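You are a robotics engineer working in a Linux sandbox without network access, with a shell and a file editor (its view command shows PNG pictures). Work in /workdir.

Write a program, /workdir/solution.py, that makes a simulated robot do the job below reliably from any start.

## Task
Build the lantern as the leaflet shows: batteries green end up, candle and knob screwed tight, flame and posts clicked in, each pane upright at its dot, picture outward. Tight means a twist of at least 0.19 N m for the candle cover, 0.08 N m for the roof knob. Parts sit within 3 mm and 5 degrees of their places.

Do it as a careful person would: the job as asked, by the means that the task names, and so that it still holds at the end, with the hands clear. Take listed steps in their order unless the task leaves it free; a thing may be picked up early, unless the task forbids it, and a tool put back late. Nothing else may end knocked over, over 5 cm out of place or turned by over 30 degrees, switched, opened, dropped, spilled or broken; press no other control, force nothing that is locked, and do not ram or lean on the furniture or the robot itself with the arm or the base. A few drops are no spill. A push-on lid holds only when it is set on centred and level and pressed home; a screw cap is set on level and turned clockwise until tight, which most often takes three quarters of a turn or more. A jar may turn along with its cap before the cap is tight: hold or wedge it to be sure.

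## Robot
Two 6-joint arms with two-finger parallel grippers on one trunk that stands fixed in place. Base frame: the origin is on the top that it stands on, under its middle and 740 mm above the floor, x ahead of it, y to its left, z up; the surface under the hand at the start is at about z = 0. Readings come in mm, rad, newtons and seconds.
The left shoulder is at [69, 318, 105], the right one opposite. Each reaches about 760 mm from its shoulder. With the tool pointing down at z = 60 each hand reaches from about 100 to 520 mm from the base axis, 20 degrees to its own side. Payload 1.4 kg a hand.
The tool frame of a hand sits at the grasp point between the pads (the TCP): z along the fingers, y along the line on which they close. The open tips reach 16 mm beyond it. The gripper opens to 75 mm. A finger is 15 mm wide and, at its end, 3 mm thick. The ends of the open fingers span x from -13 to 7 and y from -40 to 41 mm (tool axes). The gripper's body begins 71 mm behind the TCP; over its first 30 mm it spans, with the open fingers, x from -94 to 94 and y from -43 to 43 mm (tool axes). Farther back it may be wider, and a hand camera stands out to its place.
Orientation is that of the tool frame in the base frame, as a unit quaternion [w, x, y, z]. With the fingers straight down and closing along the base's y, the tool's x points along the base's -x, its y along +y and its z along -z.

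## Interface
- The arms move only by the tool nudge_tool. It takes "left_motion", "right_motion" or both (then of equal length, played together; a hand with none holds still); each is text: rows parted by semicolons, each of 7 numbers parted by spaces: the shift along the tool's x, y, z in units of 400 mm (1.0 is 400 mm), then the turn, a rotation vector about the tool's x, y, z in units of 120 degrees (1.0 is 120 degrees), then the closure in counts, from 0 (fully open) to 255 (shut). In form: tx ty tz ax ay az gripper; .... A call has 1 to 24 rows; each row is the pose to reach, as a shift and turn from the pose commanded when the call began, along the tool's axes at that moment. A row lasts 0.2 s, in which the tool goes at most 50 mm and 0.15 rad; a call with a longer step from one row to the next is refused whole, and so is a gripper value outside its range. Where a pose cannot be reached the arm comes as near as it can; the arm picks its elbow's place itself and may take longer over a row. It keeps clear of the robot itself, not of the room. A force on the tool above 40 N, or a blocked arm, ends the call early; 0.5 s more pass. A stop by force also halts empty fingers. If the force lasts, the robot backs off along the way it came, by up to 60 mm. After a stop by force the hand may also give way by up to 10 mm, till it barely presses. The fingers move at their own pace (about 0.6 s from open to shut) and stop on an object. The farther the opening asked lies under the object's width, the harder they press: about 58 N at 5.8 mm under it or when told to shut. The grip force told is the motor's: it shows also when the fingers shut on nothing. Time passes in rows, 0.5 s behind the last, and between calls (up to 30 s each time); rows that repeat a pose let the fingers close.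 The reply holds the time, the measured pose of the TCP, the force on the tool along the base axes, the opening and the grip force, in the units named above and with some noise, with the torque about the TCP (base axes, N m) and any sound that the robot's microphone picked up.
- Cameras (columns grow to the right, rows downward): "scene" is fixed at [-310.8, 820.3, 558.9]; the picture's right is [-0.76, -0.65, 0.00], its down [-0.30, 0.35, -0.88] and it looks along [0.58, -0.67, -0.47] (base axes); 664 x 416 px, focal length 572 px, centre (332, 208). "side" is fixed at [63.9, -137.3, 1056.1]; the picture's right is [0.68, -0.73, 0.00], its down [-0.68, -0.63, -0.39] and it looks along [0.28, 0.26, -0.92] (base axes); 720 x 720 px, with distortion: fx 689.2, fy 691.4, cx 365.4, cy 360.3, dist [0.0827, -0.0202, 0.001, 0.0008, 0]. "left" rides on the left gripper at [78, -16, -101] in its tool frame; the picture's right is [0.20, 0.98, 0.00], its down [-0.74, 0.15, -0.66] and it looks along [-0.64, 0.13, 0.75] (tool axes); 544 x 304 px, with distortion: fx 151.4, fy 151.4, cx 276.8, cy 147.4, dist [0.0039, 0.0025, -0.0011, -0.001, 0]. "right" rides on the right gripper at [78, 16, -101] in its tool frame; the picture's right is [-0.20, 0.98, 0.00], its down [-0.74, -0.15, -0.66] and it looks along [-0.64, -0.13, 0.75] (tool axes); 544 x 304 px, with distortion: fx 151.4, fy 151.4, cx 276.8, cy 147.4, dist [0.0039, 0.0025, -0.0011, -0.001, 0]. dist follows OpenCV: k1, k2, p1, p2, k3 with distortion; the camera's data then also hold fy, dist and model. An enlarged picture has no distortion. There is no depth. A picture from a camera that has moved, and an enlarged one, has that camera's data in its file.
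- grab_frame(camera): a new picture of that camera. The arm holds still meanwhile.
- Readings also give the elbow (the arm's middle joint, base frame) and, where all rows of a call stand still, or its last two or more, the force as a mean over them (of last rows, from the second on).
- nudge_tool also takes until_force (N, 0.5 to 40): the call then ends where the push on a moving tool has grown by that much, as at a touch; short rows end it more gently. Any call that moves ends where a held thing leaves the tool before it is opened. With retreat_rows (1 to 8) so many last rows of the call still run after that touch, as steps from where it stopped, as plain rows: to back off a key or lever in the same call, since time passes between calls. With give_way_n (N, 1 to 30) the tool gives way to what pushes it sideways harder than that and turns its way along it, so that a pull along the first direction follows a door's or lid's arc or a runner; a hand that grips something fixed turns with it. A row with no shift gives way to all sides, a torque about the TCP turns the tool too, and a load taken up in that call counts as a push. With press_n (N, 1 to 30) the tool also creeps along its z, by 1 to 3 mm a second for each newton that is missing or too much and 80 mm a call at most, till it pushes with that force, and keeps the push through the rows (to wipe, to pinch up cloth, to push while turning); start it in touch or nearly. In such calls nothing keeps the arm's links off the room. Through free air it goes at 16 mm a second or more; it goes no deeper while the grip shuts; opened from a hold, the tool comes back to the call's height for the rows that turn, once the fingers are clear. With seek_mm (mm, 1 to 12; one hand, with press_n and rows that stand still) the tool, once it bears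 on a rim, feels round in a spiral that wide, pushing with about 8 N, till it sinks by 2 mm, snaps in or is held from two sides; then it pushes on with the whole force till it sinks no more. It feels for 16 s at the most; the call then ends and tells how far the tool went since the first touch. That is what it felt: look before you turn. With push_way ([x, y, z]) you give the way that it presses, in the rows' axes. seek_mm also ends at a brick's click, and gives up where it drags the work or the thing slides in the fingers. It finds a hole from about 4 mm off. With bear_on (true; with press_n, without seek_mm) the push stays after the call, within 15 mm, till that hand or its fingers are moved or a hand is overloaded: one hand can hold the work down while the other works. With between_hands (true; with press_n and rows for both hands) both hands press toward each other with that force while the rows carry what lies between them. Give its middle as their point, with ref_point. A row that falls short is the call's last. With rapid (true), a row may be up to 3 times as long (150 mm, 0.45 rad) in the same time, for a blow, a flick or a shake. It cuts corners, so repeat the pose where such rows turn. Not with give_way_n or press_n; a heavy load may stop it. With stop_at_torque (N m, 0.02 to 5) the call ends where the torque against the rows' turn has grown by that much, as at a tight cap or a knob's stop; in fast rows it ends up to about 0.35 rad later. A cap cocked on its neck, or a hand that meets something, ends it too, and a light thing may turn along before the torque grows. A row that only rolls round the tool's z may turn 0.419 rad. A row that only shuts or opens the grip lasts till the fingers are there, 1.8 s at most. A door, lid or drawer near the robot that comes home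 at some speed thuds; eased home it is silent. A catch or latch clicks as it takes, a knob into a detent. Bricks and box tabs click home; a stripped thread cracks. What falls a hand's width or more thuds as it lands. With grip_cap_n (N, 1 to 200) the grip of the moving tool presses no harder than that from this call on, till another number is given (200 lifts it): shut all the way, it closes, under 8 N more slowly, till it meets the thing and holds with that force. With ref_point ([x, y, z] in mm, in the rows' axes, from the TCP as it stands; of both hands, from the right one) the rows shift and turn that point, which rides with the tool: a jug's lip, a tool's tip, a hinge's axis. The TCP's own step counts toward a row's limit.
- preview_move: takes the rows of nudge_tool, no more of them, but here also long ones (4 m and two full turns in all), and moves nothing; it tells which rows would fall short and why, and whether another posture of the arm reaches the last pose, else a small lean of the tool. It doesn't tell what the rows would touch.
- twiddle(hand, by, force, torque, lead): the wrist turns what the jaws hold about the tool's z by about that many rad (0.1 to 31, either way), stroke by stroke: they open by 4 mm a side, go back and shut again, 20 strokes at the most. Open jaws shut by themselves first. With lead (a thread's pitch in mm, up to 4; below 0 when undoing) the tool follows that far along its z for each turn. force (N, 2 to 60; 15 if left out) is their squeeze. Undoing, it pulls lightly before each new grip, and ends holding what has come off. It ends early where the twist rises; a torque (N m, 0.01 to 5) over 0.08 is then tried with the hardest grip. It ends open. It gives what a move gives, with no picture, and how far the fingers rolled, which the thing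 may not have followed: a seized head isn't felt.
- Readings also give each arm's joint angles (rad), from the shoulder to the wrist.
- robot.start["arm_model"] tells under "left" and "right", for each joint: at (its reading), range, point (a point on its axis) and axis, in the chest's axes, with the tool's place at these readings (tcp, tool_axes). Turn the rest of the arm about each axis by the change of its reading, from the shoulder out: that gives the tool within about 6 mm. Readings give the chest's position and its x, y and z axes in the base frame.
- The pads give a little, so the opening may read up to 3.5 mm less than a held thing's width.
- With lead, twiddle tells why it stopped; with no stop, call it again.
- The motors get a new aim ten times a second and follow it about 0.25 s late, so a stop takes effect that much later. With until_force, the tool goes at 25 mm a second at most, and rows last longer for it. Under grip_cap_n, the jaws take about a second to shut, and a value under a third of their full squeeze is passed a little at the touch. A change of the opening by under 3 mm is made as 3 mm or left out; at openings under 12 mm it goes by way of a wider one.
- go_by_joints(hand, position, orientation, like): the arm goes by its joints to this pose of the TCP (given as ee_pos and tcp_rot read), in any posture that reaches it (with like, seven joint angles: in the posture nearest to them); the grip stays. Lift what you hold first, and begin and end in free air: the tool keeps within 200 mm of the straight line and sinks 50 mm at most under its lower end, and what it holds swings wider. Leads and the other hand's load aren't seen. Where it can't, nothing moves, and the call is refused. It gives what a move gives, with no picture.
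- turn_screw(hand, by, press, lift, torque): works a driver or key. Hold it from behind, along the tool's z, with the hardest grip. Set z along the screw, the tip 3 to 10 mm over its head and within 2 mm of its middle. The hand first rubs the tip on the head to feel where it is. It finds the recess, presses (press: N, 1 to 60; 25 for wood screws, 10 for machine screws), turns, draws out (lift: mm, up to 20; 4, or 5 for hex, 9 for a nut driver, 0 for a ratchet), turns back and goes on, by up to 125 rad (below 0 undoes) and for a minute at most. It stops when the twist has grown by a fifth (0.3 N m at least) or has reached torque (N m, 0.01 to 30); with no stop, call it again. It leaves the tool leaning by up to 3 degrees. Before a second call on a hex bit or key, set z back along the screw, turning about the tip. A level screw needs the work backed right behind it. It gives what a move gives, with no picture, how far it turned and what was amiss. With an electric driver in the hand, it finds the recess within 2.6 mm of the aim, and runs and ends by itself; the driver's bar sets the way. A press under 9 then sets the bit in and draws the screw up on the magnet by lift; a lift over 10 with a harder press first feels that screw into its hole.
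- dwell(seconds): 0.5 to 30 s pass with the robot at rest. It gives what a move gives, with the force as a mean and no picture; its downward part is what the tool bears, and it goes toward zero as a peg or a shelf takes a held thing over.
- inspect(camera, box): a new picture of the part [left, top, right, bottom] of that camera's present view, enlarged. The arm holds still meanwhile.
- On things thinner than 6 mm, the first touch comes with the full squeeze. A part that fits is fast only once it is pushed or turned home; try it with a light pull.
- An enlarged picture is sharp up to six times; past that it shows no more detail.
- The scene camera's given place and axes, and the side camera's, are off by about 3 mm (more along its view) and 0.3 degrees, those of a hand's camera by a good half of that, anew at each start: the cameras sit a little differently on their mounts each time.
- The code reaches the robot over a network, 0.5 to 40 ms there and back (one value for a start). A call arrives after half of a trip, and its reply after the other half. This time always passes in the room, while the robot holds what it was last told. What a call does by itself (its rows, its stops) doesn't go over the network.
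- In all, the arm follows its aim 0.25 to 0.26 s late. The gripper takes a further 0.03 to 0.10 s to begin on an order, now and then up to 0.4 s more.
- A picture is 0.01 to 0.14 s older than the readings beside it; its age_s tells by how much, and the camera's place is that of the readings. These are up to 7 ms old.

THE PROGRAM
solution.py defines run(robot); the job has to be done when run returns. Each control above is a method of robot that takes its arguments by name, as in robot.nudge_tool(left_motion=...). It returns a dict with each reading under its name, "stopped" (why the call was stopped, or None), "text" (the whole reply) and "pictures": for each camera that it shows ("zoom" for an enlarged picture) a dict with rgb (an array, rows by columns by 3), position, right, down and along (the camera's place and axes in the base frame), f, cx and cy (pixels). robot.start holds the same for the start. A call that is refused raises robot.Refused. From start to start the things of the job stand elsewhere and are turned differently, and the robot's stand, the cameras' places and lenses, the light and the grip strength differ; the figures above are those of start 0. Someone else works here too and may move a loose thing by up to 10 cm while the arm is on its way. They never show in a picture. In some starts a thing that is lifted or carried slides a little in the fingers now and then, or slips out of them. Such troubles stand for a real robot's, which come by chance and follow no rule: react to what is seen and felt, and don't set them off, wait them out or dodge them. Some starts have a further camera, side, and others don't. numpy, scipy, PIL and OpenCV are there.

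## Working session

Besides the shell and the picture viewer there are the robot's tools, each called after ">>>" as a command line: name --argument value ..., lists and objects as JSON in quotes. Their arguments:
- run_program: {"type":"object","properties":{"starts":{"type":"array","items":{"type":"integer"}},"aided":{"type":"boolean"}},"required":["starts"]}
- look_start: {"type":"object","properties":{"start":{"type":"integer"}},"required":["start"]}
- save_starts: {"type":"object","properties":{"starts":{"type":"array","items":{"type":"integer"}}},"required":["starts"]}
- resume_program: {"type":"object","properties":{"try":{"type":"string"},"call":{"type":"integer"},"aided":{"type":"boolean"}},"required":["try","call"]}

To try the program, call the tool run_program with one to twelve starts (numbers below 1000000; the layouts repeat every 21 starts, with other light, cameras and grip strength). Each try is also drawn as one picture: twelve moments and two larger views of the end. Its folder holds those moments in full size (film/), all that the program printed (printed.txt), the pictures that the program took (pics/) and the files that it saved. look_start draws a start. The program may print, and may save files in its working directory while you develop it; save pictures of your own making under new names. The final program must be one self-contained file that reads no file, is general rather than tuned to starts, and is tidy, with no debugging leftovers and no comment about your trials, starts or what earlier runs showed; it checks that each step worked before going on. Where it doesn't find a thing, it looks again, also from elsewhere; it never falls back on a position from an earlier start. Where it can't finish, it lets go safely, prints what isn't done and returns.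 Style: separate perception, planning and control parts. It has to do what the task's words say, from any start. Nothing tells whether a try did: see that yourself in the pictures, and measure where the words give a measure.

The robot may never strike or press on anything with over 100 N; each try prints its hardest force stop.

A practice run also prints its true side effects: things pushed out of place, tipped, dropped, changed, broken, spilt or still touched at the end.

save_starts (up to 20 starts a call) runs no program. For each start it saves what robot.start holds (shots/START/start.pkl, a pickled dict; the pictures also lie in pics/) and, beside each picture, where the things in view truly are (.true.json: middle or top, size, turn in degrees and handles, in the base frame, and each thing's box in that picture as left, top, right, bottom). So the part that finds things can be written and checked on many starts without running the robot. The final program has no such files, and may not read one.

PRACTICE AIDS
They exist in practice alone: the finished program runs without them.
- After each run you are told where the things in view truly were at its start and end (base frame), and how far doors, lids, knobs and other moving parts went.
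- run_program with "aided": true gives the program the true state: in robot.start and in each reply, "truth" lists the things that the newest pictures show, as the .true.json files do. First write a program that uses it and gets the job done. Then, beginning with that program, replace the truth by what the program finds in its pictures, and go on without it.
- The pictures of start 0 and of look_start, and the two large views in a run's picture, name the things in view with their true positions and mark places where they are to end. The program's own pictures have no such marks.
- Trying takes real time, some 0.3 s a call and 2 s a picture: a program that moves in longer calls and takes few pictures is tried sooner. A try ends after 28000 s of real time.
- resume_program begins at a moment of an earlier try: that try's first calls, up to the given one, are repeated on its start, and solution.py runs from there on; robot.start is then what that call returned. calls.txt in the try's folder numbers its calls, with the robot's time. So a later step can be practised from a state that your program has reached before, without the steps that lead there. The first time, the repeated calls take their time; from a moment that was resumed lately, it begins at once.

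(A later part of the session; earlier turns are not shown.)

>>> run_program --starts '[221,222,223,224,226,228,232,233,234,235,236,237]'

```text
start 221: the program ran to its end; ended at 1091 s after 1194 calls; force stops 0; side effects: none; picture: runs/066_start221/film.png
truly, at the start (base frame, mm): lantern base middle [327.0, 105.0, 19.0], turned 88.0 degrees; battery middle [222.0, 204.0, 25.0], turned 179.0 degrees; battery middle [196.0, -79.0, 25.0], turned -158.0 degrees; battery middle [305.0, -149.0, 25.0], turned -101.0 degrees; giraffe pane middle [269.0, 354.0, 60.0], turned -71.0 degrees; fish pane middle [311.0, 495.0, 60.0], turned -71.0 degrees; flower pane middle [235.0, 469.0, 60.0], turned -71.0 degrees; butterfly pane middle [349.0, 381.0, 60.0], turned -71.0 degrees; top frame middle [430.0, -183.0, 22.0], turned -88.0 degrees; lantern roof middle [479.0, 55.0, 35.0], turned -90.0 degrees; candle cover middle [351.0, -50.0, 31.0], turned -98.0 degrees; flame tip middle [385.0, 223.0, 6.0], turned -53.0 degrees; lantern post middle [473.0, 371.0, 71.0], turned -86.0 degrees; lantern post middle [476.0, 320.0, 71.0], turned -86.0 degrees; lantern post middle [479.0, 268.0, 71.0], turned -86.0 degrees; lantern post middle [483.0, 216.0, 71.0], turned -86.0 degrees
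truly, at the end (base frame, mm): lantern base middle [296.0, 142.0, 19.0], turned -12.0 degrees; battery middle [280.0, 145.0, 49.0], turned 17.0 degrees; battery middle [296.0, 141.0, 49.0], turned 144.0 degrees; battery middle [312.0, 138.0, 49.0], turned 143.0 degrees; giraffe pane middle [285.0, 94.0, 79.0], turned -12.0 degrees; fish pane middle [343.0, 132.0, 79.0], turned 78.0 degrees; flower pane middle [306.0, 188.0, 79.0], turned 168.0 degrees; butterfly pane middle [249.0, 151.0, 79.0], turned -102.0 degrees; top frame middle [296.0, 142.0, 138.0], turned -13.0 degrees; lantern roof middle [296.0, 142.0, 170.0], turned -104.0 degrees; candle cover middle [296.0, 142.0, 55.0], turned -6.0 degrees; flame tip middle [296.0, 142.0, 96.0], turned 120.0 degrees; lantern post middle [353.0, 178.0, 77.0], turned 167.0 degrees; lantern post middle [333.0, 84.0, 77.0], turned 167.0 degrees; lantern post middle [259.0, 199.0, 77.0], turned 167.0 degrees; lantern post middle [239.0, 105.0, 77.0], turned 167.0 degrees
The candle cover stands still under a twist of 0.48 N m.
The knob stands still under a twist of 0.44 N m.
The lantern is built.

start 222: the program ran to its end; ended at 1121 s after 1191 calls; force stops 0; side effects: none; picture: runs/066_start222/film.png
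truly, at the start (base frame, mm): lantern base middle [230.0, 118.0, 19.0], turned 176.0 degrees; battery middle [337.0, -151.0, 25.0], turned 71.0 degrees; battery middle [467.0, 160.0, 25.0], turned 2.0 degrees; battery middle [166.0, -34.0, 25.0], turned 24.0 degrees; giraffe pane middle [193.0, 290.0, 60.0], turned -88.0 degrees; fish pane middle [274.0, 413.0, 60.0], turned -88.0 degrees; flower pane middle [194.0, 410.0, 60.0], turned -88.0 degrees; butterfly pane middle [278.0, 293.0, 60.0], turned -88.0 degrees; top frame middle [447.0, -187.0, 22.0], turned -60.0 degrees; lantern roof middle [479.0, 55.0, 35.0], turned -90.0 degrees; candle cover middle [125.0, -103.0, 31.0], turned 8.0 degrees; flame tip middle [367.0, 43.0, 6.0], turned -156.0 degrees; lantern post middle [409.0, 507.0, 71.0], turned -89.0 degrees; lantern post middle [410.0, 455.0, 71.0], turned -89.0 degrees; lantern post middle [410.0, 403.0, 71.0], turned -89.0 degrees; lantern post middle [411.0, 351.0, 71.0], turned -89.0 degrees
truly, at the end (base frame, mm): lantern base middle [225.0, 113.0, 19.0], turned 7.0 degrees; battery middle [242.0, 115.0, 49.0], turned -42.0 degrees; battery middle [209.0, 111.0, 49.0], turned -161.0 degrees; battery middle [225.0, 112.0, 49.0], turned -117.0 degrees; giraffe pane middle [231.0, 65.0, 79.0], turned 7.0 degrees; fish pane middle [273.0, 119.0, 79.0], turned 97.0 degrees; flower pane middle [219.0, 161.0, 79.0], turned -173.0 degrees; butterfly pane middle [177.0, 107.0, 79.0], turned -83.0 degrees; top frame middle [225.0, 113.0, 138.0], turned 6.0 degrees; lantern roof middle [225.0, 113.0, 170.0], turned -175.0 degrees; candle cover middle [225.0, 113.0, 55.0], turned -45.0 degrees; flame tip middle [225.0, 113.0, 96.0], turned 123.0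 degrees; lantern post middle [183.0, 60.0, 77.0], turned 96.0 degrees; lantern post middle [172.0, 155.0, 77.0], turned 97.0 degrees; lantern post middle [267.0, 166.0, 77.0], turned 97.0 degrees; lantern post middle [278.0, 71.0, 77.0], turned 95.0 degrees
Another go at the candle cover: the candle cover is not where it was expected.
The candle cover stands still under a twist of 0.44 N m.
The knob stands still under a twist of 0.40 N m.
The lantern is built.

start 223: the program ran to its end; ended at 1521 s after 2066 calls; force stops 0; side effects: none; picture: runs/066_start223/film.png
truly, at the start (base frame, mm): lantern base middle [236.0, 214.0, 19.0], turned -90.0 degrees; battery middle [47.0, -68.0, 25.0], turned 154.0 degrees; battery middle [82.0, -73.0, 25.0], turned 91.0 degrees; battery middle [305.0, 115.0, 25.0], turned 82.0 degrees; giraffe pane middle [256.0, 389.0, 60.0], turned -64.0 degrees; fish pane middle [278.0, 534.0, 60.0], turned -64.0 degrees; flower pane middle [207.0, 498.0, 60.0], turned -64.0 degrees; butterfly pane middle [331.0, 426.0, 60.0], turned -64.0 degrees; top frame middle [371.0, -89.0, 22.0], turned -83.0 degrees; lantern roof middle [411.0, 125.0, 35.0], turned -82.0 degrees; candle cover middle [104.0, 73.0, 31.0], turned -58.0 degrees; flame tip middle [409.0, 7.0, 6.0], turned 21.0 degrees; lantern post middle [427.0, 481.0, 71.0], turned -85.0 degrees; lantern post middle [431.0, 429.0, 71.0], turned -85.0 degrees; lantern post middle [436.0, 377.0, 71.0], turned -85.0 degrees; lantern post middle [440.0, 325.0, 71.0], turned -85.0 degrees
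truly, at the end (base frame, mm): lantern base middle [226.0, 179.0, 19.0], turned 39.0 degrees; battery middle [238.0, 189.0, 49.0], turned -120.0 degrees; battery middle [213.0, 168.0, 49.0], turned 146.0 degrees; battery middle [225.0, 179.0, 49.0], turned -147.0 degrees; giraffe pane middle [256.0, 142.0, 79.0], turned 39.0 degrees; fish pane middle [263.0, 209.0, 79.0], turned 129.0 degrees; flower pane middle [195.0, 216.0, 79.0], turned -141.0 degrees; butterfly pane middle [188.0, 149.0, 79.0], turned -51.0 degrees; top frame middle [260.0, 1.0, 17.0], turned -72.0 degrees; lantern roof middle [411.0, 125.0, 35.0], turned -82.0 degrees; candle cover middle [226.0, 179.0, 55.0], turned -63.0 degrees; flame tip middle [226.0, 179.0, 96.0], turned 34.0 degrees; lantern post middle [219.0, 112.0, 77.0], turned 129.0 degrees; lantern post middle [158.0, 186.0, 77.0], turned 38.0 degrees; lantern post middle [233.0, 247.0, 77.0], turned 39.0 degrees; lantern post middle [293.0, 172.0, 77.0], turned 39.0 degrees
The candle cover stands still under a twist of 0.45 N m.
Another go at the top frame: the top frame has slipped out of the fingers.
Another go at the top frame: the top frame is not to be found.
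Another go at the top frame: the top frame is not where it was expected.
Another go at the top frame: the top frame is not to be found.
Another go at the top frame: the top frame is not where it was expected.
Another go at the top frame: the top frame is not to be found.
Another go at the top frame: the top frame is not where it was expected.
Another go at the top frame: the top frame is not to be found.
Another go at the top frame: the top frame is not where it was expected.
Another go at the top frame: the top frame is not to be found.
Another go at the top frame: the top frame is not where it was expected.
Not done: top frame and the steps after it (the top frame is not to be found).

start 224: the program ran to its end; ended at 1255 s after 1291 calls; force stops 0; side effects: none; picture: runs/066_start224/film.png
truly, at the start (base frame, mm): lantern base middle [225.0, 174.0, 19.0], turned -84.0 degrees; battery middle [452.0, 305.0, 25.0], turned 111.0 degrees; battery middle [75.0, -156.0, 25.0], turned 177.0 degrees; battery middle [56.0, 146.0, 25.0], turned -65.0 degrees; giraffe pane middle [193.0, 347.0, 60.0], turned -84.0 degrees; fish pane middle [264.0, 475.0, 60.0], turned -84.0 degrees; flower pane middle [185.0, 466.0, 60.0], turned -84.0 degrees; butterfly pane middle [277.0, 356.0, 60.0], turned -84.0 degrees; top frame middle [399.0, -128.0, 22.0], turned -76.0 degrees; lantern roof middle [417.0, 162.0, 35.0], turned 80.0 degrees; candle cover middle [320.0, 20.0, 31.0], turned -75.0 degrees; flame tip middle [146.0, -86.0, 6.0], turned 56.0 degrees; lantern post middle [364.0, 510.0, 71.0], turned -85.0 degrees; lantern post middle [369.0, 459.0, 71.0], turned -85.0 degrees; lantern post middle [373.0, 407.0, 71.0], turned -85.0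 degrees; lantern post middle [377.0, 355.0, 71.0], turned -85.0 degrees
truly, at the end (base frame, mm): lantern base middle [214.0, 159.0, 19.0], turned -133.0 degrees; battery middle [214.0, 158.0, 49.0], turned 7.0 degrees; battery middle [203.0, 146.0, 49.0], turned 121.0 degrees; battery middle [226.0, 171.0, 49.0], turned -137.0 degrees; giraffe pane middle [178.0, 192.0, 79.0], turned -133.0 degrees; fish pane middle [182.0, 123.0, 79.0], turned -43.0 degrees; flower pane middle [249.0, 126.0, 79.0], turned 47.0 degrees; butterfly pane middle [247.0, 194.0, 79.0], turned 137.0 degrees; top frame middle [214.0, 159.0, 138.0], turned -43.0 degrees; lantern roof middle [214.0, 159.0, 170.0], turned 46.0 degrees; candle cover middle [214.0, 159.0, 55.0], turned 63.0 degrees; flame tip middle [214.0, 159.0, 97.0], turned 151.0 degrees; lantern post middle [212.0, 227.0, 77.0], turned -133.0 degrees; lantern post middle [282.0, 161.0, 77.0], turned -134.0 degrees; lantern post middle [216.0, 91.0, 77.0], turned -133.0 degrees; lantern post middle [146.0, 157.0, 77.0], turned -132.0 degrees
Another go at the third battery: the battery cannot be brought over its seat.
Another go at the third battery: the left arm was stopped on its way: out of reach.
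Another go at the third battery: the battery is not where it was expected.
The candle cover stands still under a twist of 0.61 N m.
Another go at the flame: the flame cannot be brought over its seat.
Another go at the top frame: the top frame has slipped out of the fingers.
Another go at the roof: the left arm was stopped on its way: out of reach.
The knob stands still under a twist of 0.45 N m.
The lantern is built.

start 226: the program ran to its end; ended at 1133 s after 1217 calls; force stops 0; side effects: none; picture: runs/066_start226/film.png
truly, at the start (base frame, mm): lantern base middle [322.0, 164.0, 19.0], turned -93.0 degrees; battery middle [179.0, 200.0, 25.0], turned 152.0 degrees; battery middle [127.0, 3.0, 25.0], turned -159.0 degrees; battery middle [200.0, 92.0, 25.0], turned 157.0 degrees; giraffe pane middle [233.0, 397.0, 60.0], turned -110.0 degrees; fish pane middle [353.0, 482.0, 60.0], turned -110.0 degrees; flower pane middle [278.0, 509.0, 60.0], turned -110.0 degrees; butterfly pane middle [313.0, 369.0, 60.0], turned -110.0 degrees; top frame middle [472.0, -82.0, 22.0], turned -96.0 degrees; lantern roof middle [479.0, 105.0, 35.0], turned -90.0 degrees; candle cover middle [340.0, 44.0, 31.0], turned -95.0 degrees; flame tip middle [359.0, -41.0, 6.0], turned 90.0 degrees; lantern post middle [508.0, 551.0, 71.0], turned -98.0 degrees; lantern post middle [501.0, 499.0, 71.0], turned -98.0 degrees; lantern post middle [493.0, 448.0, 71.0], turned -98.0 degrees; lantern post middle [486.0, 396.0, 71.0], turned -98.0 degrees
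truly, at the end (base frame, mm): lantern base middle [306.0, 183.0, 19.0], turned -94.0 degrees; battery middle [305.0, 167.0, 49.0], turned 94.0 degrees; battery middle [306.0, 183.0, 49.0], turned -116.0 degrees; battery middle [307.0, 200.0, 49.0], turned 118.0 degrees; giraffe pane middle [258.0, 186.0, 79.0], turned -94.0 degrees; fish pane middle [302.0, 135.0, 79.0], turned -4.0 degrees; flower pane middle [354.0, 180.0, 79.0], turned 86.0 degrees; butterfly pane middle [309.0, 231.0, 79.0], turned 176.0 degrees; top frame middle [306.0, 183.0, 138.0], turned -94.0 degrees; lantern roof middle [306.0, 183.0, 170.0], turned -95.0 degrees; candle cover middle [306.0, 183.0, 55.0], turned 92.0 degrees; flame tip middle [306.0, 183.0, 96.0], turned -153.0 degrees; lantern post middle [261.0, 234.0, 77.0], turned -93.0 degrees; lantern post middle [357.0, 228.0, 77.0], turned -95.0 degrees; lantern post middle [350.0, 132.0, 77.0], turned -94.0 degrees; lantern post middle [255.0, 139.0, 77.0], turned -94.0 degrees
The candle cover stands still under a twist of 0.58 N m.
The knob stands still under a twist of 0.53 N m.
The lantern is built.

start 228: the program ran to its end; ended at 1166 s after 1262 calls; force stops 0; side effects: none; picture: runs/066_start228/film.png
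truly, at the start (base frame, mm): lantern base middle [187.0, 144.0, 19.0], turned 7.0 degrees; battery middle [363.0, 238.0, 25.0], turned 73.0 degrees; battery middle [239.0, 30.0, 25.0], turned 128.0 degrees; battery middle [287.0, -265.0, 25.0], turned 109.0 degrees; giraffe pane middle [294.0, 325.0, 60.0], turned -67.0 degrees; fish pane middle [324.0, 468.0, 60.0], turned -67.0 degrees; flower pane middle [251.0, 437.0, 60.0], turned -67.0 degrees; butterfly pane middle [371.0, 358.0, 60.0], turned -67.0 degrees; top frame middle [453.0, -170.0, 22.0], turned -93.0 degrees; lantern roof middle [479.0, 55.0, 35.0], turned -90.0 degrees; candle cover middle [364.0, -32.0, 31.0], turned 170.0 degrees; flame tip middle [315.0, 95.0, 6.0], turned 178.0 degrees; lantern post middle [500.0, 457.0, 71.0], turned -90.0 degrees; lantern post middle [500.0, 405.0, 71.0], turned -90.0 degrees; lantern post middle [501.0, 353.0, 71.0], turned -90.0 degrees; lantern post middle [501.0, 301.0, 71.0], turned -90.0 degrees
truly, at the end (base frame, mm): lantern base middle [246.0, 109.0, 19.0], turned 28.0 degrees; battery middle [246.0, 109.0, 49.0], turned 68.0 degrees; battery middle [231.0, 101.0, 49.0], turned -158.0 degrees; battery middle [260.0, 117.0, 49.0], turned 153.0 degrees; giraffe pane middle [268.0, 67.0, 79.0], turned 28.0 degrees; fish pane middle [288.0, 132.0, 79.0], turned 118.0 degrees; flower pane middle [223.0, 151.0, 79.0], turned -152.0 degrees; butterfly pane middle [204.0, 86.0, 79.0], turned -61.0 degrees; top frame middle [246.0, 109.0, 138.0], turned -62.0 degrees; lantern roof middle [246.0, 109.0, 170.0], turned -153.0 degrees; candle cover middle [246.0, 109.0, 55.0], turned 33.0 degrees; flame tip middle [246.0, 109.0, 97.0], turned -136.0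 degrees; lantern post middle [226.0, 44.0, 77.0], turned -62.0 degrees; lantern post middle [181.0, 129.0, 77.0], turned -61.0 degrees; lantern post middle [265.0, 174.0, 77.0], turned -62.0 degrees; lantern post middle [311.0, 90.0, 77.0], turned -61.0 degrees
The candle cover stands still under a twist of 0.51 N m.
Another go at the flame: the flame cannot be brought over its seat.
Another go at the flame: the flame cannot be brought over its seat.
The knob stands still under a twist of 0.49 N m.
The lantern is built.

start 232: the program ran to its end; ended at 1329 s after 1459 calls; force stops 0; side effects: none; picture: runs/066_start232/film.png
truly, at the start (base frame, mm): lantern base middle [233.0, 188.0, 19.0], turned -8.0 degrees; battery middle [181.0, 44.0, 25.0], turned 73.0 degrees; battery middle [129.0, 14.0, 25.0], turned 53.0 degrees; battery middle [331.0, -78.0, 25.0], turned -104.0 degrees; giraffe pane middle [286.0, 352.0, 60.0], turned -96.0 degrees; fish pane middle [382.0, 463.0, 60.0], turned -96.0 degrees; flower pane middle [302.0, 470.0, 60.0], turned -96.0 degrees; butterfly pane middle [370.0, 343.0, 60.0], turned -96.0 degrees; top frame middle [442.0, -164.0, 22.0], turned -119.0 degrees; lantern roof middle [432.0, 150.0, 35.0], turned -154.0 degrees; candle cover middle [473.0, -23.0, 31.0], turned -11.0 degrees; flame tip middle [124.0, -56.0, 6.0], turned 68.0 degrees; lantern post middle [509.0, 490.0, 71.0], turned -82.0 degrees; lantern post middle [516.0, 438.0, 71.0], turned -82.0 degrees; lantern post middle [523.0, 387.0, 71.0], turned -82.0 degrees; lantern post middle [530.0, 335.0, 71.0], turned -82.0 degrees
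truly, at the end (base frame, mm): lantern base middle [236.0, 169.0, 19.0], turned -106.0 degrees; battery middle [231.0, 153.0, 49.0], turned 11.0 degrees; battery middle [236.0, 169.0, 49.0], turned -9.0 degrees; battery middle [240.0, 184.0, 49.0], turned -152.0 degrees; giraffe pane middle [189.0, 182.0, 79.0], turned -106.0 degrees; fish pane middle [223.0, 123.0, 79.0], turned -16.0 degrees; flower pane middle [282.0, 155.0, 79.0], turned 74.0 degrees; butterfly pane middle [249.0, 214.0, 79.0], turned 164.0 degrees; top frame middle [236.0, 169.0, 138.0], turned -106.0 degrees; lantern roof middle [236.0, 169.0, 170.0], turned -107.0 degrees; candle cover middle [236.0, 169.0, 55.0], turned 103.0 degrees; flame tip middle [236.0, 169.0, 96.0], turned -82.0 degrees; lantern post middle [203.0, 228.0, 77.0], turned 164.0 degrees; lantern post middle [295.0, 202.0, 77.0], turned 165.0 degrees; lantern post middle [176.0, 136.0, 77.0], turned 165.0 degrees; lantern post middle [269.0, 109.0, 77.0], turned 164.0 degrees
The candle cover stands still under a twist of 0.43 N m.
Another go at the flame: the flame is not where it was expected.
The knob stands still under a twist of 0.49 N m.
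The lantern is built.

start 233: the program ran to its end; ended at 1102 s after 1148 calls; force stops 0; side effects: none; picture: runs/066_start233/film.png
truly, at the start (base frame, mm): lantern base middle [264.0, 161.0, 19.0], turned 75.0 degrees; battery middle [425.0, 266.0, 25.0], turned -45.0 degrees; battery middle [446.0, 232.0, 25.0], turned -4.0 degrees; battery middle [374.0, -64.0, 25.0], turned -23.0 degrees; giraffe pane middle [283.0, 362.0, 60.0], turned -95.0 degrees; fish pane middle [378.0, 474.0, 60.0], turned -95.0 degrees; flower pane middle [298.0, 481.0, 60.0], turned -95.0 degrees; butterfly pane middle [367.0, 355.0, 60.0], turned -95.0 degrees; top frame middle [474.0, -175.0, 22.0], turned -97.0 degrees; lantern roof middle [458.0, 53.0, 35.0], turned -83.0 degrees; candle cover middle [143.0, -62.0, 31.0], turned 121.0 degrees; flame tip middle [348.0, -234.0, 6.0], turned 99.0 degrees; lantern post middle [492.0, 478.0, 71.0], turned -102.0 degrees; lantern post middle [481.0, 428.0, 71.0], turned -102.0 degrees; lantern post middle [470.0, 377.0, 71.0], turned -102.0 degrees; lantern post middle [460.0, 326.0, 71.0], turned -102.0 degrees
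truly, at the end (base frame, mm): lantern base middle [274.0, 164.0, 19.0], turned -110.0 degrees; battery middle [268.0, 148.0, 49.0], turned 98.0 degrees; battery middle [273.0, 164.0, 49.0], turned 169.0 degrees; battery middle [279.0, 180.0, 49.0], turned -165.0 degrees; giraffe pane middle [229.0, 180.0, 79.0], turned -109.0 degrees; fish pane middle [258.0, 119.0, 79.0], turned -20.0 degrees; flower pane middle [319.0, 148.0, 79.0], turned 70.0 degrees; butterfly pane middle [290.0, 210.0, 79.0], turned 160.0 degrees; top frame middle [274.0, 164.0, 138.0], turned -20.0 degrees; lantern roof middle [274.0, 164.0, 170.0], turned -111.0 degrees; candle cover middle [274.0, 164.0, 55.0], turned 162.0 degrees; flame tip middle [274.0, 164.0, 96.0], turned 100.0 degrees; lantern post middle [245.0, 226.0, 77.0], turned 71.0 degrees; lantern post middle [335.0, 193.0, 77.0], turned 70.0 degrees; lantern post middle [303.0, 103.0, 77.0], turned 71.0 degrees; lantern post middle [212.0, 135.0, 77.0], turned 69.0 degrees
The candle cover stands still under a twist of 0.51 N m.
The knob stands still under a twist of 0.42 N m.
The lantern is built.

start 234: the program ran to its end; ended at 1296 s after 1266 calls; force stops 0; side effects: none; picture: runs/066_start234/film.png
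truly, at the start (base frame, mm): lantern base middle [276.0, 205.0, 19.0], turned 172.0 degrees; battery middle [125.0, -58.0, 25.0], turned 1.0 degrees; battery middle [201.0, 82.0, 25.0], turned 163.0 degrees; battery middle [175.0, -62.0, 25.0], turned -125.0 degrees; giraffe pane middle [257.0, 365.0, 60.0], turned -70.0 degrees; fish pane middle [296.0, 506.0, 60.0], turned -70.0 degrees; flower pane middle [221.0, 479.0, 60.0], turned -70.0 degrees; butterfly pane middle [337.0, 393.0, 60.0], turned -70.0 degrees; top frame middle [462.0, -121.0, 22.0], turned -109.0 degrees; lantern roof middle [479.0, 105.0, 35.0], turned -90.0 degrees; candle cover middle [358.0, 52.0, 31.0], turned -64.0 degrees; flame tip middle [415.0, 260.0, 6.0], turned -89.0 degrees; lantern post middle [502.0, 535.0, 71.0], turned -108.0 degrees; lantern post middle [486.0, 486.0, 71.0], turned -108.0 degrees; lantern post middle [470.0, 436.0, 71.0], turned -108.0 degrees; lantern post middle [454.0, 387.0, 71.0], turned -108.0 degrees
truly, at the end (base frame, mm): lantern base middle [292.0, 192.0, 19.0], turned 23.0 degrees; battery middle [307.0, 198.0, 49.0], turned -80.0 degrees; battery middle [276.0, 185.0, 49.0], turned 56.0 degrees; battery middle [292.0, 192.0, 49.0], turned 136.0 degrees; giraffe pane middle [310.0, 148.0, 79.0], turned 23.0 degrees; fish pane middle [336.0, 211.0, 79.0], turned 113.0 degrees; flower pane middle [273.0, 236.0, 79.0], turned -157.0 degrees; butterfly pane middle [247.0, 174.0, 79.0], turned -67.0 degrees; top frame middle [292.0, 192.0, 138.0], turned -158.0 degrees; lantern roof middle [292.0, 192.0, 170.0], turned -159.0 degrees; candle cover middle [292.0, 192.0, 55.0], turned -11.0 degrees; flame tip middle [292.0, 192.0, 97.0],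 turned 66.0 degrees; lantern post middle [266.0, 129.0, 77.0], turned 21.0 degrees; lantern post middle [229.0, 218.0, 77.0], turned 113.0 degrees; lantern post middle [317.0, 255.0, 77.0], turned 24.0 degrees; lantern post middle [354.0, 167.0, 77.0], turned 113.0 degrees
The candle cover stands still under a twist of 0.40 N m.
The knob stands still under a twist of 0.38 N m.
The lantern is built.

start 235: the program ran to its end; ended at 1070 s after 1191 calls; force stops 0; side effects: none; picture: runs/066_start235/film.png
truly, at the start (base frame, mm): lantern base middle [307.0, -70.0, 19.0], turned -90.0 degrees; battery middle [352.0, -221.0, 25.0], turned 39.0 degrees; battery middle [316.0, -212.0, 25.0], turned -38.0 degrees; battery middle [149.0, -434.0, 25.0], turned 99.0 degrees; giraffe pane middle [272.0, 84.0, 60.0], turned -80.0 degrees; fish pane middle [333.0, 217.0, 60.0], turned -80.0 degrees; flower pane middle [255.0, 203.0, 60.0], turned -80.0 degrees; butterfly pane middle [355.0, 99.0, 60.0], turned -80.0 degrees; top frame middle [463.0, -382.0, 22.0], turned -62.0 degrees; lantern roof middle [470.0, -151.0, 35.0], turned 6.0 degrees; candle cover middle [139.0, -196.0, 31.0], turned -138.0 degrees; flame tip middle [319.0, -470.0, 6.0], turned -134.0 degrees; lantern post middle [526.0, 297.0, 71.0], turned -112.0 degrees; lantern post middle [507.0, 248.0, 71.0], turned -112.0 degrees; lantern post middle [487.0, 200.0, 71.0], turned -112.0 degrees; lantern post middle [468.0, 152.0, 71.0], turned -112.0 degrees
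truly, at the end (base frame, mm): lantern base middle [174.0, -79.0, 19.0], turned 16.0 degrees; battery middle [174.0, -79.0, 49.0], turned 176.0 degrees; battery middle [158.0, -83.0, 49.0], turned 146.0 degrees; battery middle [190.0, -74.0, 49.0], turned 12.0 degrees; giraffe pane middle [188.0, -125.0, 79.0], turned 16.0 degrees; fish pane middle [219.0, -65.0, 79.0], turned 106.0 degrees; flower pane middle [160.0, -32.0, 79.0], turned -164.0 degrees; butterfly pane middle [128.0, -92.0, 79.0], turned -74.0 degrees; top frame middle [174.0, -79.0, 138.0], turned -74.0 degrees; lantern roof middle [174.0, -79.0, 170.0], turned 15.0 degrees; candle cover middle [174.0, -79.0, 55.0], turned 164.0 degrees; flame tip middle [174.0, -79.0, 97.0], turned -42.0 degrees; lantern post middle [141.0, -138.0, 77.0], turned 16.0 degrees; lantern post middle [114.0, -46.0, 77.0], turned 16.0 degrees; lantern post middle [206.0, -19.0, 77.0], turned 17.0 degrees; lantern post middle [233.0, -111.0, 77.0], turned -74.0 degrees
The candle cover stands still under a twist of 0.50 N m.
The knob stands still under a twist of 0.39 N m.
The lantern is built.

start 236: the program ran to its end; ended at 1142 s after 1252 calls; force stops 0; side effects: none; picture: runs/066_start236/film.png
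truly, at the start (base frame, mm): lantern base middle [306.0, 183.0, 19.0], turned -90.0 degrees; battery middle [123.0, 88.0, 25.0], turned -28.0 degrees; battery middle [297.0, 284.0, 25.0], turned -24.0 degrees; battery middle [314.0, -6.0, 25.0], turned -148.0 degrees; giraffe pane middle [274.0, 392.0, 60.0], turned -94.0 degrees; fish pane middle [366.0, 506.0, 60.0], turned -94.0 degrees; flower pane middle [287.0, 512.0, 60.0], turned -94.0 degrees; butterfly pane middle [358.0, 386.0, 60.0], turned -94.0 degrees; top frame middle [451.0, -71.0, 22.0], turned -77.0 degrees; lantern roof middle [480.0, 102.0, 35.0], turned -87.0 degrees; candle cover middle [432.0, 238.0, 31.0], turned -58.0 degrees; flame tip middle [166.0, 190.0, 6.0], turned 84.0 degrees; lantern post middle [507.0, 517.0, 71.0], turned -100.0 degrees; lantern post middle [498.0, 465.0, 71.0], turned -100.0 degrees; lantern post middle [489.0, 414.0, 71.0], turned -100.0 degrees; lantern post middle [480.0, 363.0, 71.0], turned -100.0 degrees
truly, at the end (base frame, mm): lantern base middle [290.0, 200.0, 19.0], turned -101.0 degrees; battery middle [290.0, 200.0, 49.0], turned 6.0 degrees; battery middle [293.0, 216.0, 49.0], turned -112.0 degrees; battery middle [287.0, 183.0, 49.0], turned 171.0 degrees; giraffe pane middle [243.0, 208.0, 79.0], turned -101.0 degrees; fish pane middle [281.0, 153.0, 79.0], turned -11.0 degrees; flower pane middle [337.0, 190.0, 79.0], turned 79.0 degrees; butterfly pane middle [299.0, 247.0, 79.0], turned 169.0 degrees; top frame middle [290.0, 200.0, 138.0], turned -11.0 degrees; lantern roof middle [290.0, 200.0, 170.0], turned -102.0 degrees; candle cover middle [290.0, 200.0, 55.0], turned 95.0 degrees; flame tip middle [290.0, 200.0, 96.0], turned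 108.0 degrees; lantern post middle [252.0, 256.0, 77.0], turned 168.0 degrees; lantern post middle [346.0, 238.0, 77.0], turned -101.0 degrees; lantern post middle [328.0, 143.0, 77.0], turned -101.0 degrees; lantern post middle [234.0, 162.0, 77.0], turned -100.0 degrees
The candle cover stands still under a twist of 0.44 N m.
The knob stands still under a twist of 0.33 N m.
The lantern is built.

start 237: the program ran to its end; ended at 1141 s after 1279 calls; force stops 0; side effects: none; picture: runs/066_start237/film.png
truly, at the start (base frame, mm): lantern base middle [316.0, 129.0, 19.0], turned -119.0 degrees; battery middle [488.0, 60.0, 25.0], turned 119.0 degrees; battery middle [184.0, 237.0, 25.0], turned 97.0 degrees; battery middle [431.0, -5.0, 25.0], turned -165.0 degrees; giraffe pane middle [303.0, 338.0, 60.0], turned -96.0 degrees; fish pane middle [399.0, 448.0, 60.0], turned -96.0 degrees; flower pane middle [320.0, 457.0, 60.0], turned -96.0 degrees; butterfly pane middle [381.0, 330.0, 59.0], turned -96.0 degrees; top frame middle [443.0, -167.0, 22.0], turned -105.0 degrees; lantern roof middle [496.0, 177.0, 35.0], turned 0.0 degrees; candle cover middle [293.0, -247.0, 31.0], turned -27.0 degrees; flame tip middle [164.0, 69.0, 6.0], turned 146.0 degrees; lantern post middle [471.0, 457.0, 71.0], turned -87.0 degrees; lantern post middle [474.0, 405.0, 71.0], turned -87.0 degrees; lantern post middle [476.0, 353.0, 71.0], turned -87.0 degrees; lantern post middle [479.0, 302.0, 71.0], turned -87.0 degrees
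truly, at the end (base frame, mm): lantern base middle [304.0, 148.0, 19.0], turned -131.0 degrees; battery middle [303.0, 148.0, 49.0], turned 108.0 degrees; battery middle [315.0, 160.0, 49.0], turned 131.0 degrees; battery middle [292.0, 135.0, 49.0], turned -146.0 degrees; giraffe pane middle [267.0, 179.0, 79.0], turned -131.0 degrees; fish pane middle [272.0, 111.0, 79.0], turned -41.0 degrees; flower pane middle [340.0, 116.0, 79.0], turned 49.0 degrees; butterfly pane middle [335.0, 183.0, 79.0], turned 139.0 degrees; top frame middle [304.0, 148.0, 138.0], turned -42.0 degrees; lantern roof middle [304.0, 148.0, 170.0], turned 47.0 degrees; candle cover middle [304.0, 148.0, 55.0], turned -172.0 degrees; flame tip middle [304.0, 148.0, 96.0], turned -116.0 degrees; lantern post middle [299.0, 215.0, 77.0], turned -131.0 degrees; lantern post middle [371.0, 152.0, 77.0], turned -132.0 degrees; lantern post middle [308.0, 80.0, 77.0], turned -132.0 degrees; lantern post middle [236.0, 143.0, 77.0], turned -132.0 degrees
The candle cover stands still under a twist of 0.46 N m.
Another go at the roof: the roof is not where it was expected.
The knob stands still under a twist of 0.29 N m.
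The lantern is built.
```

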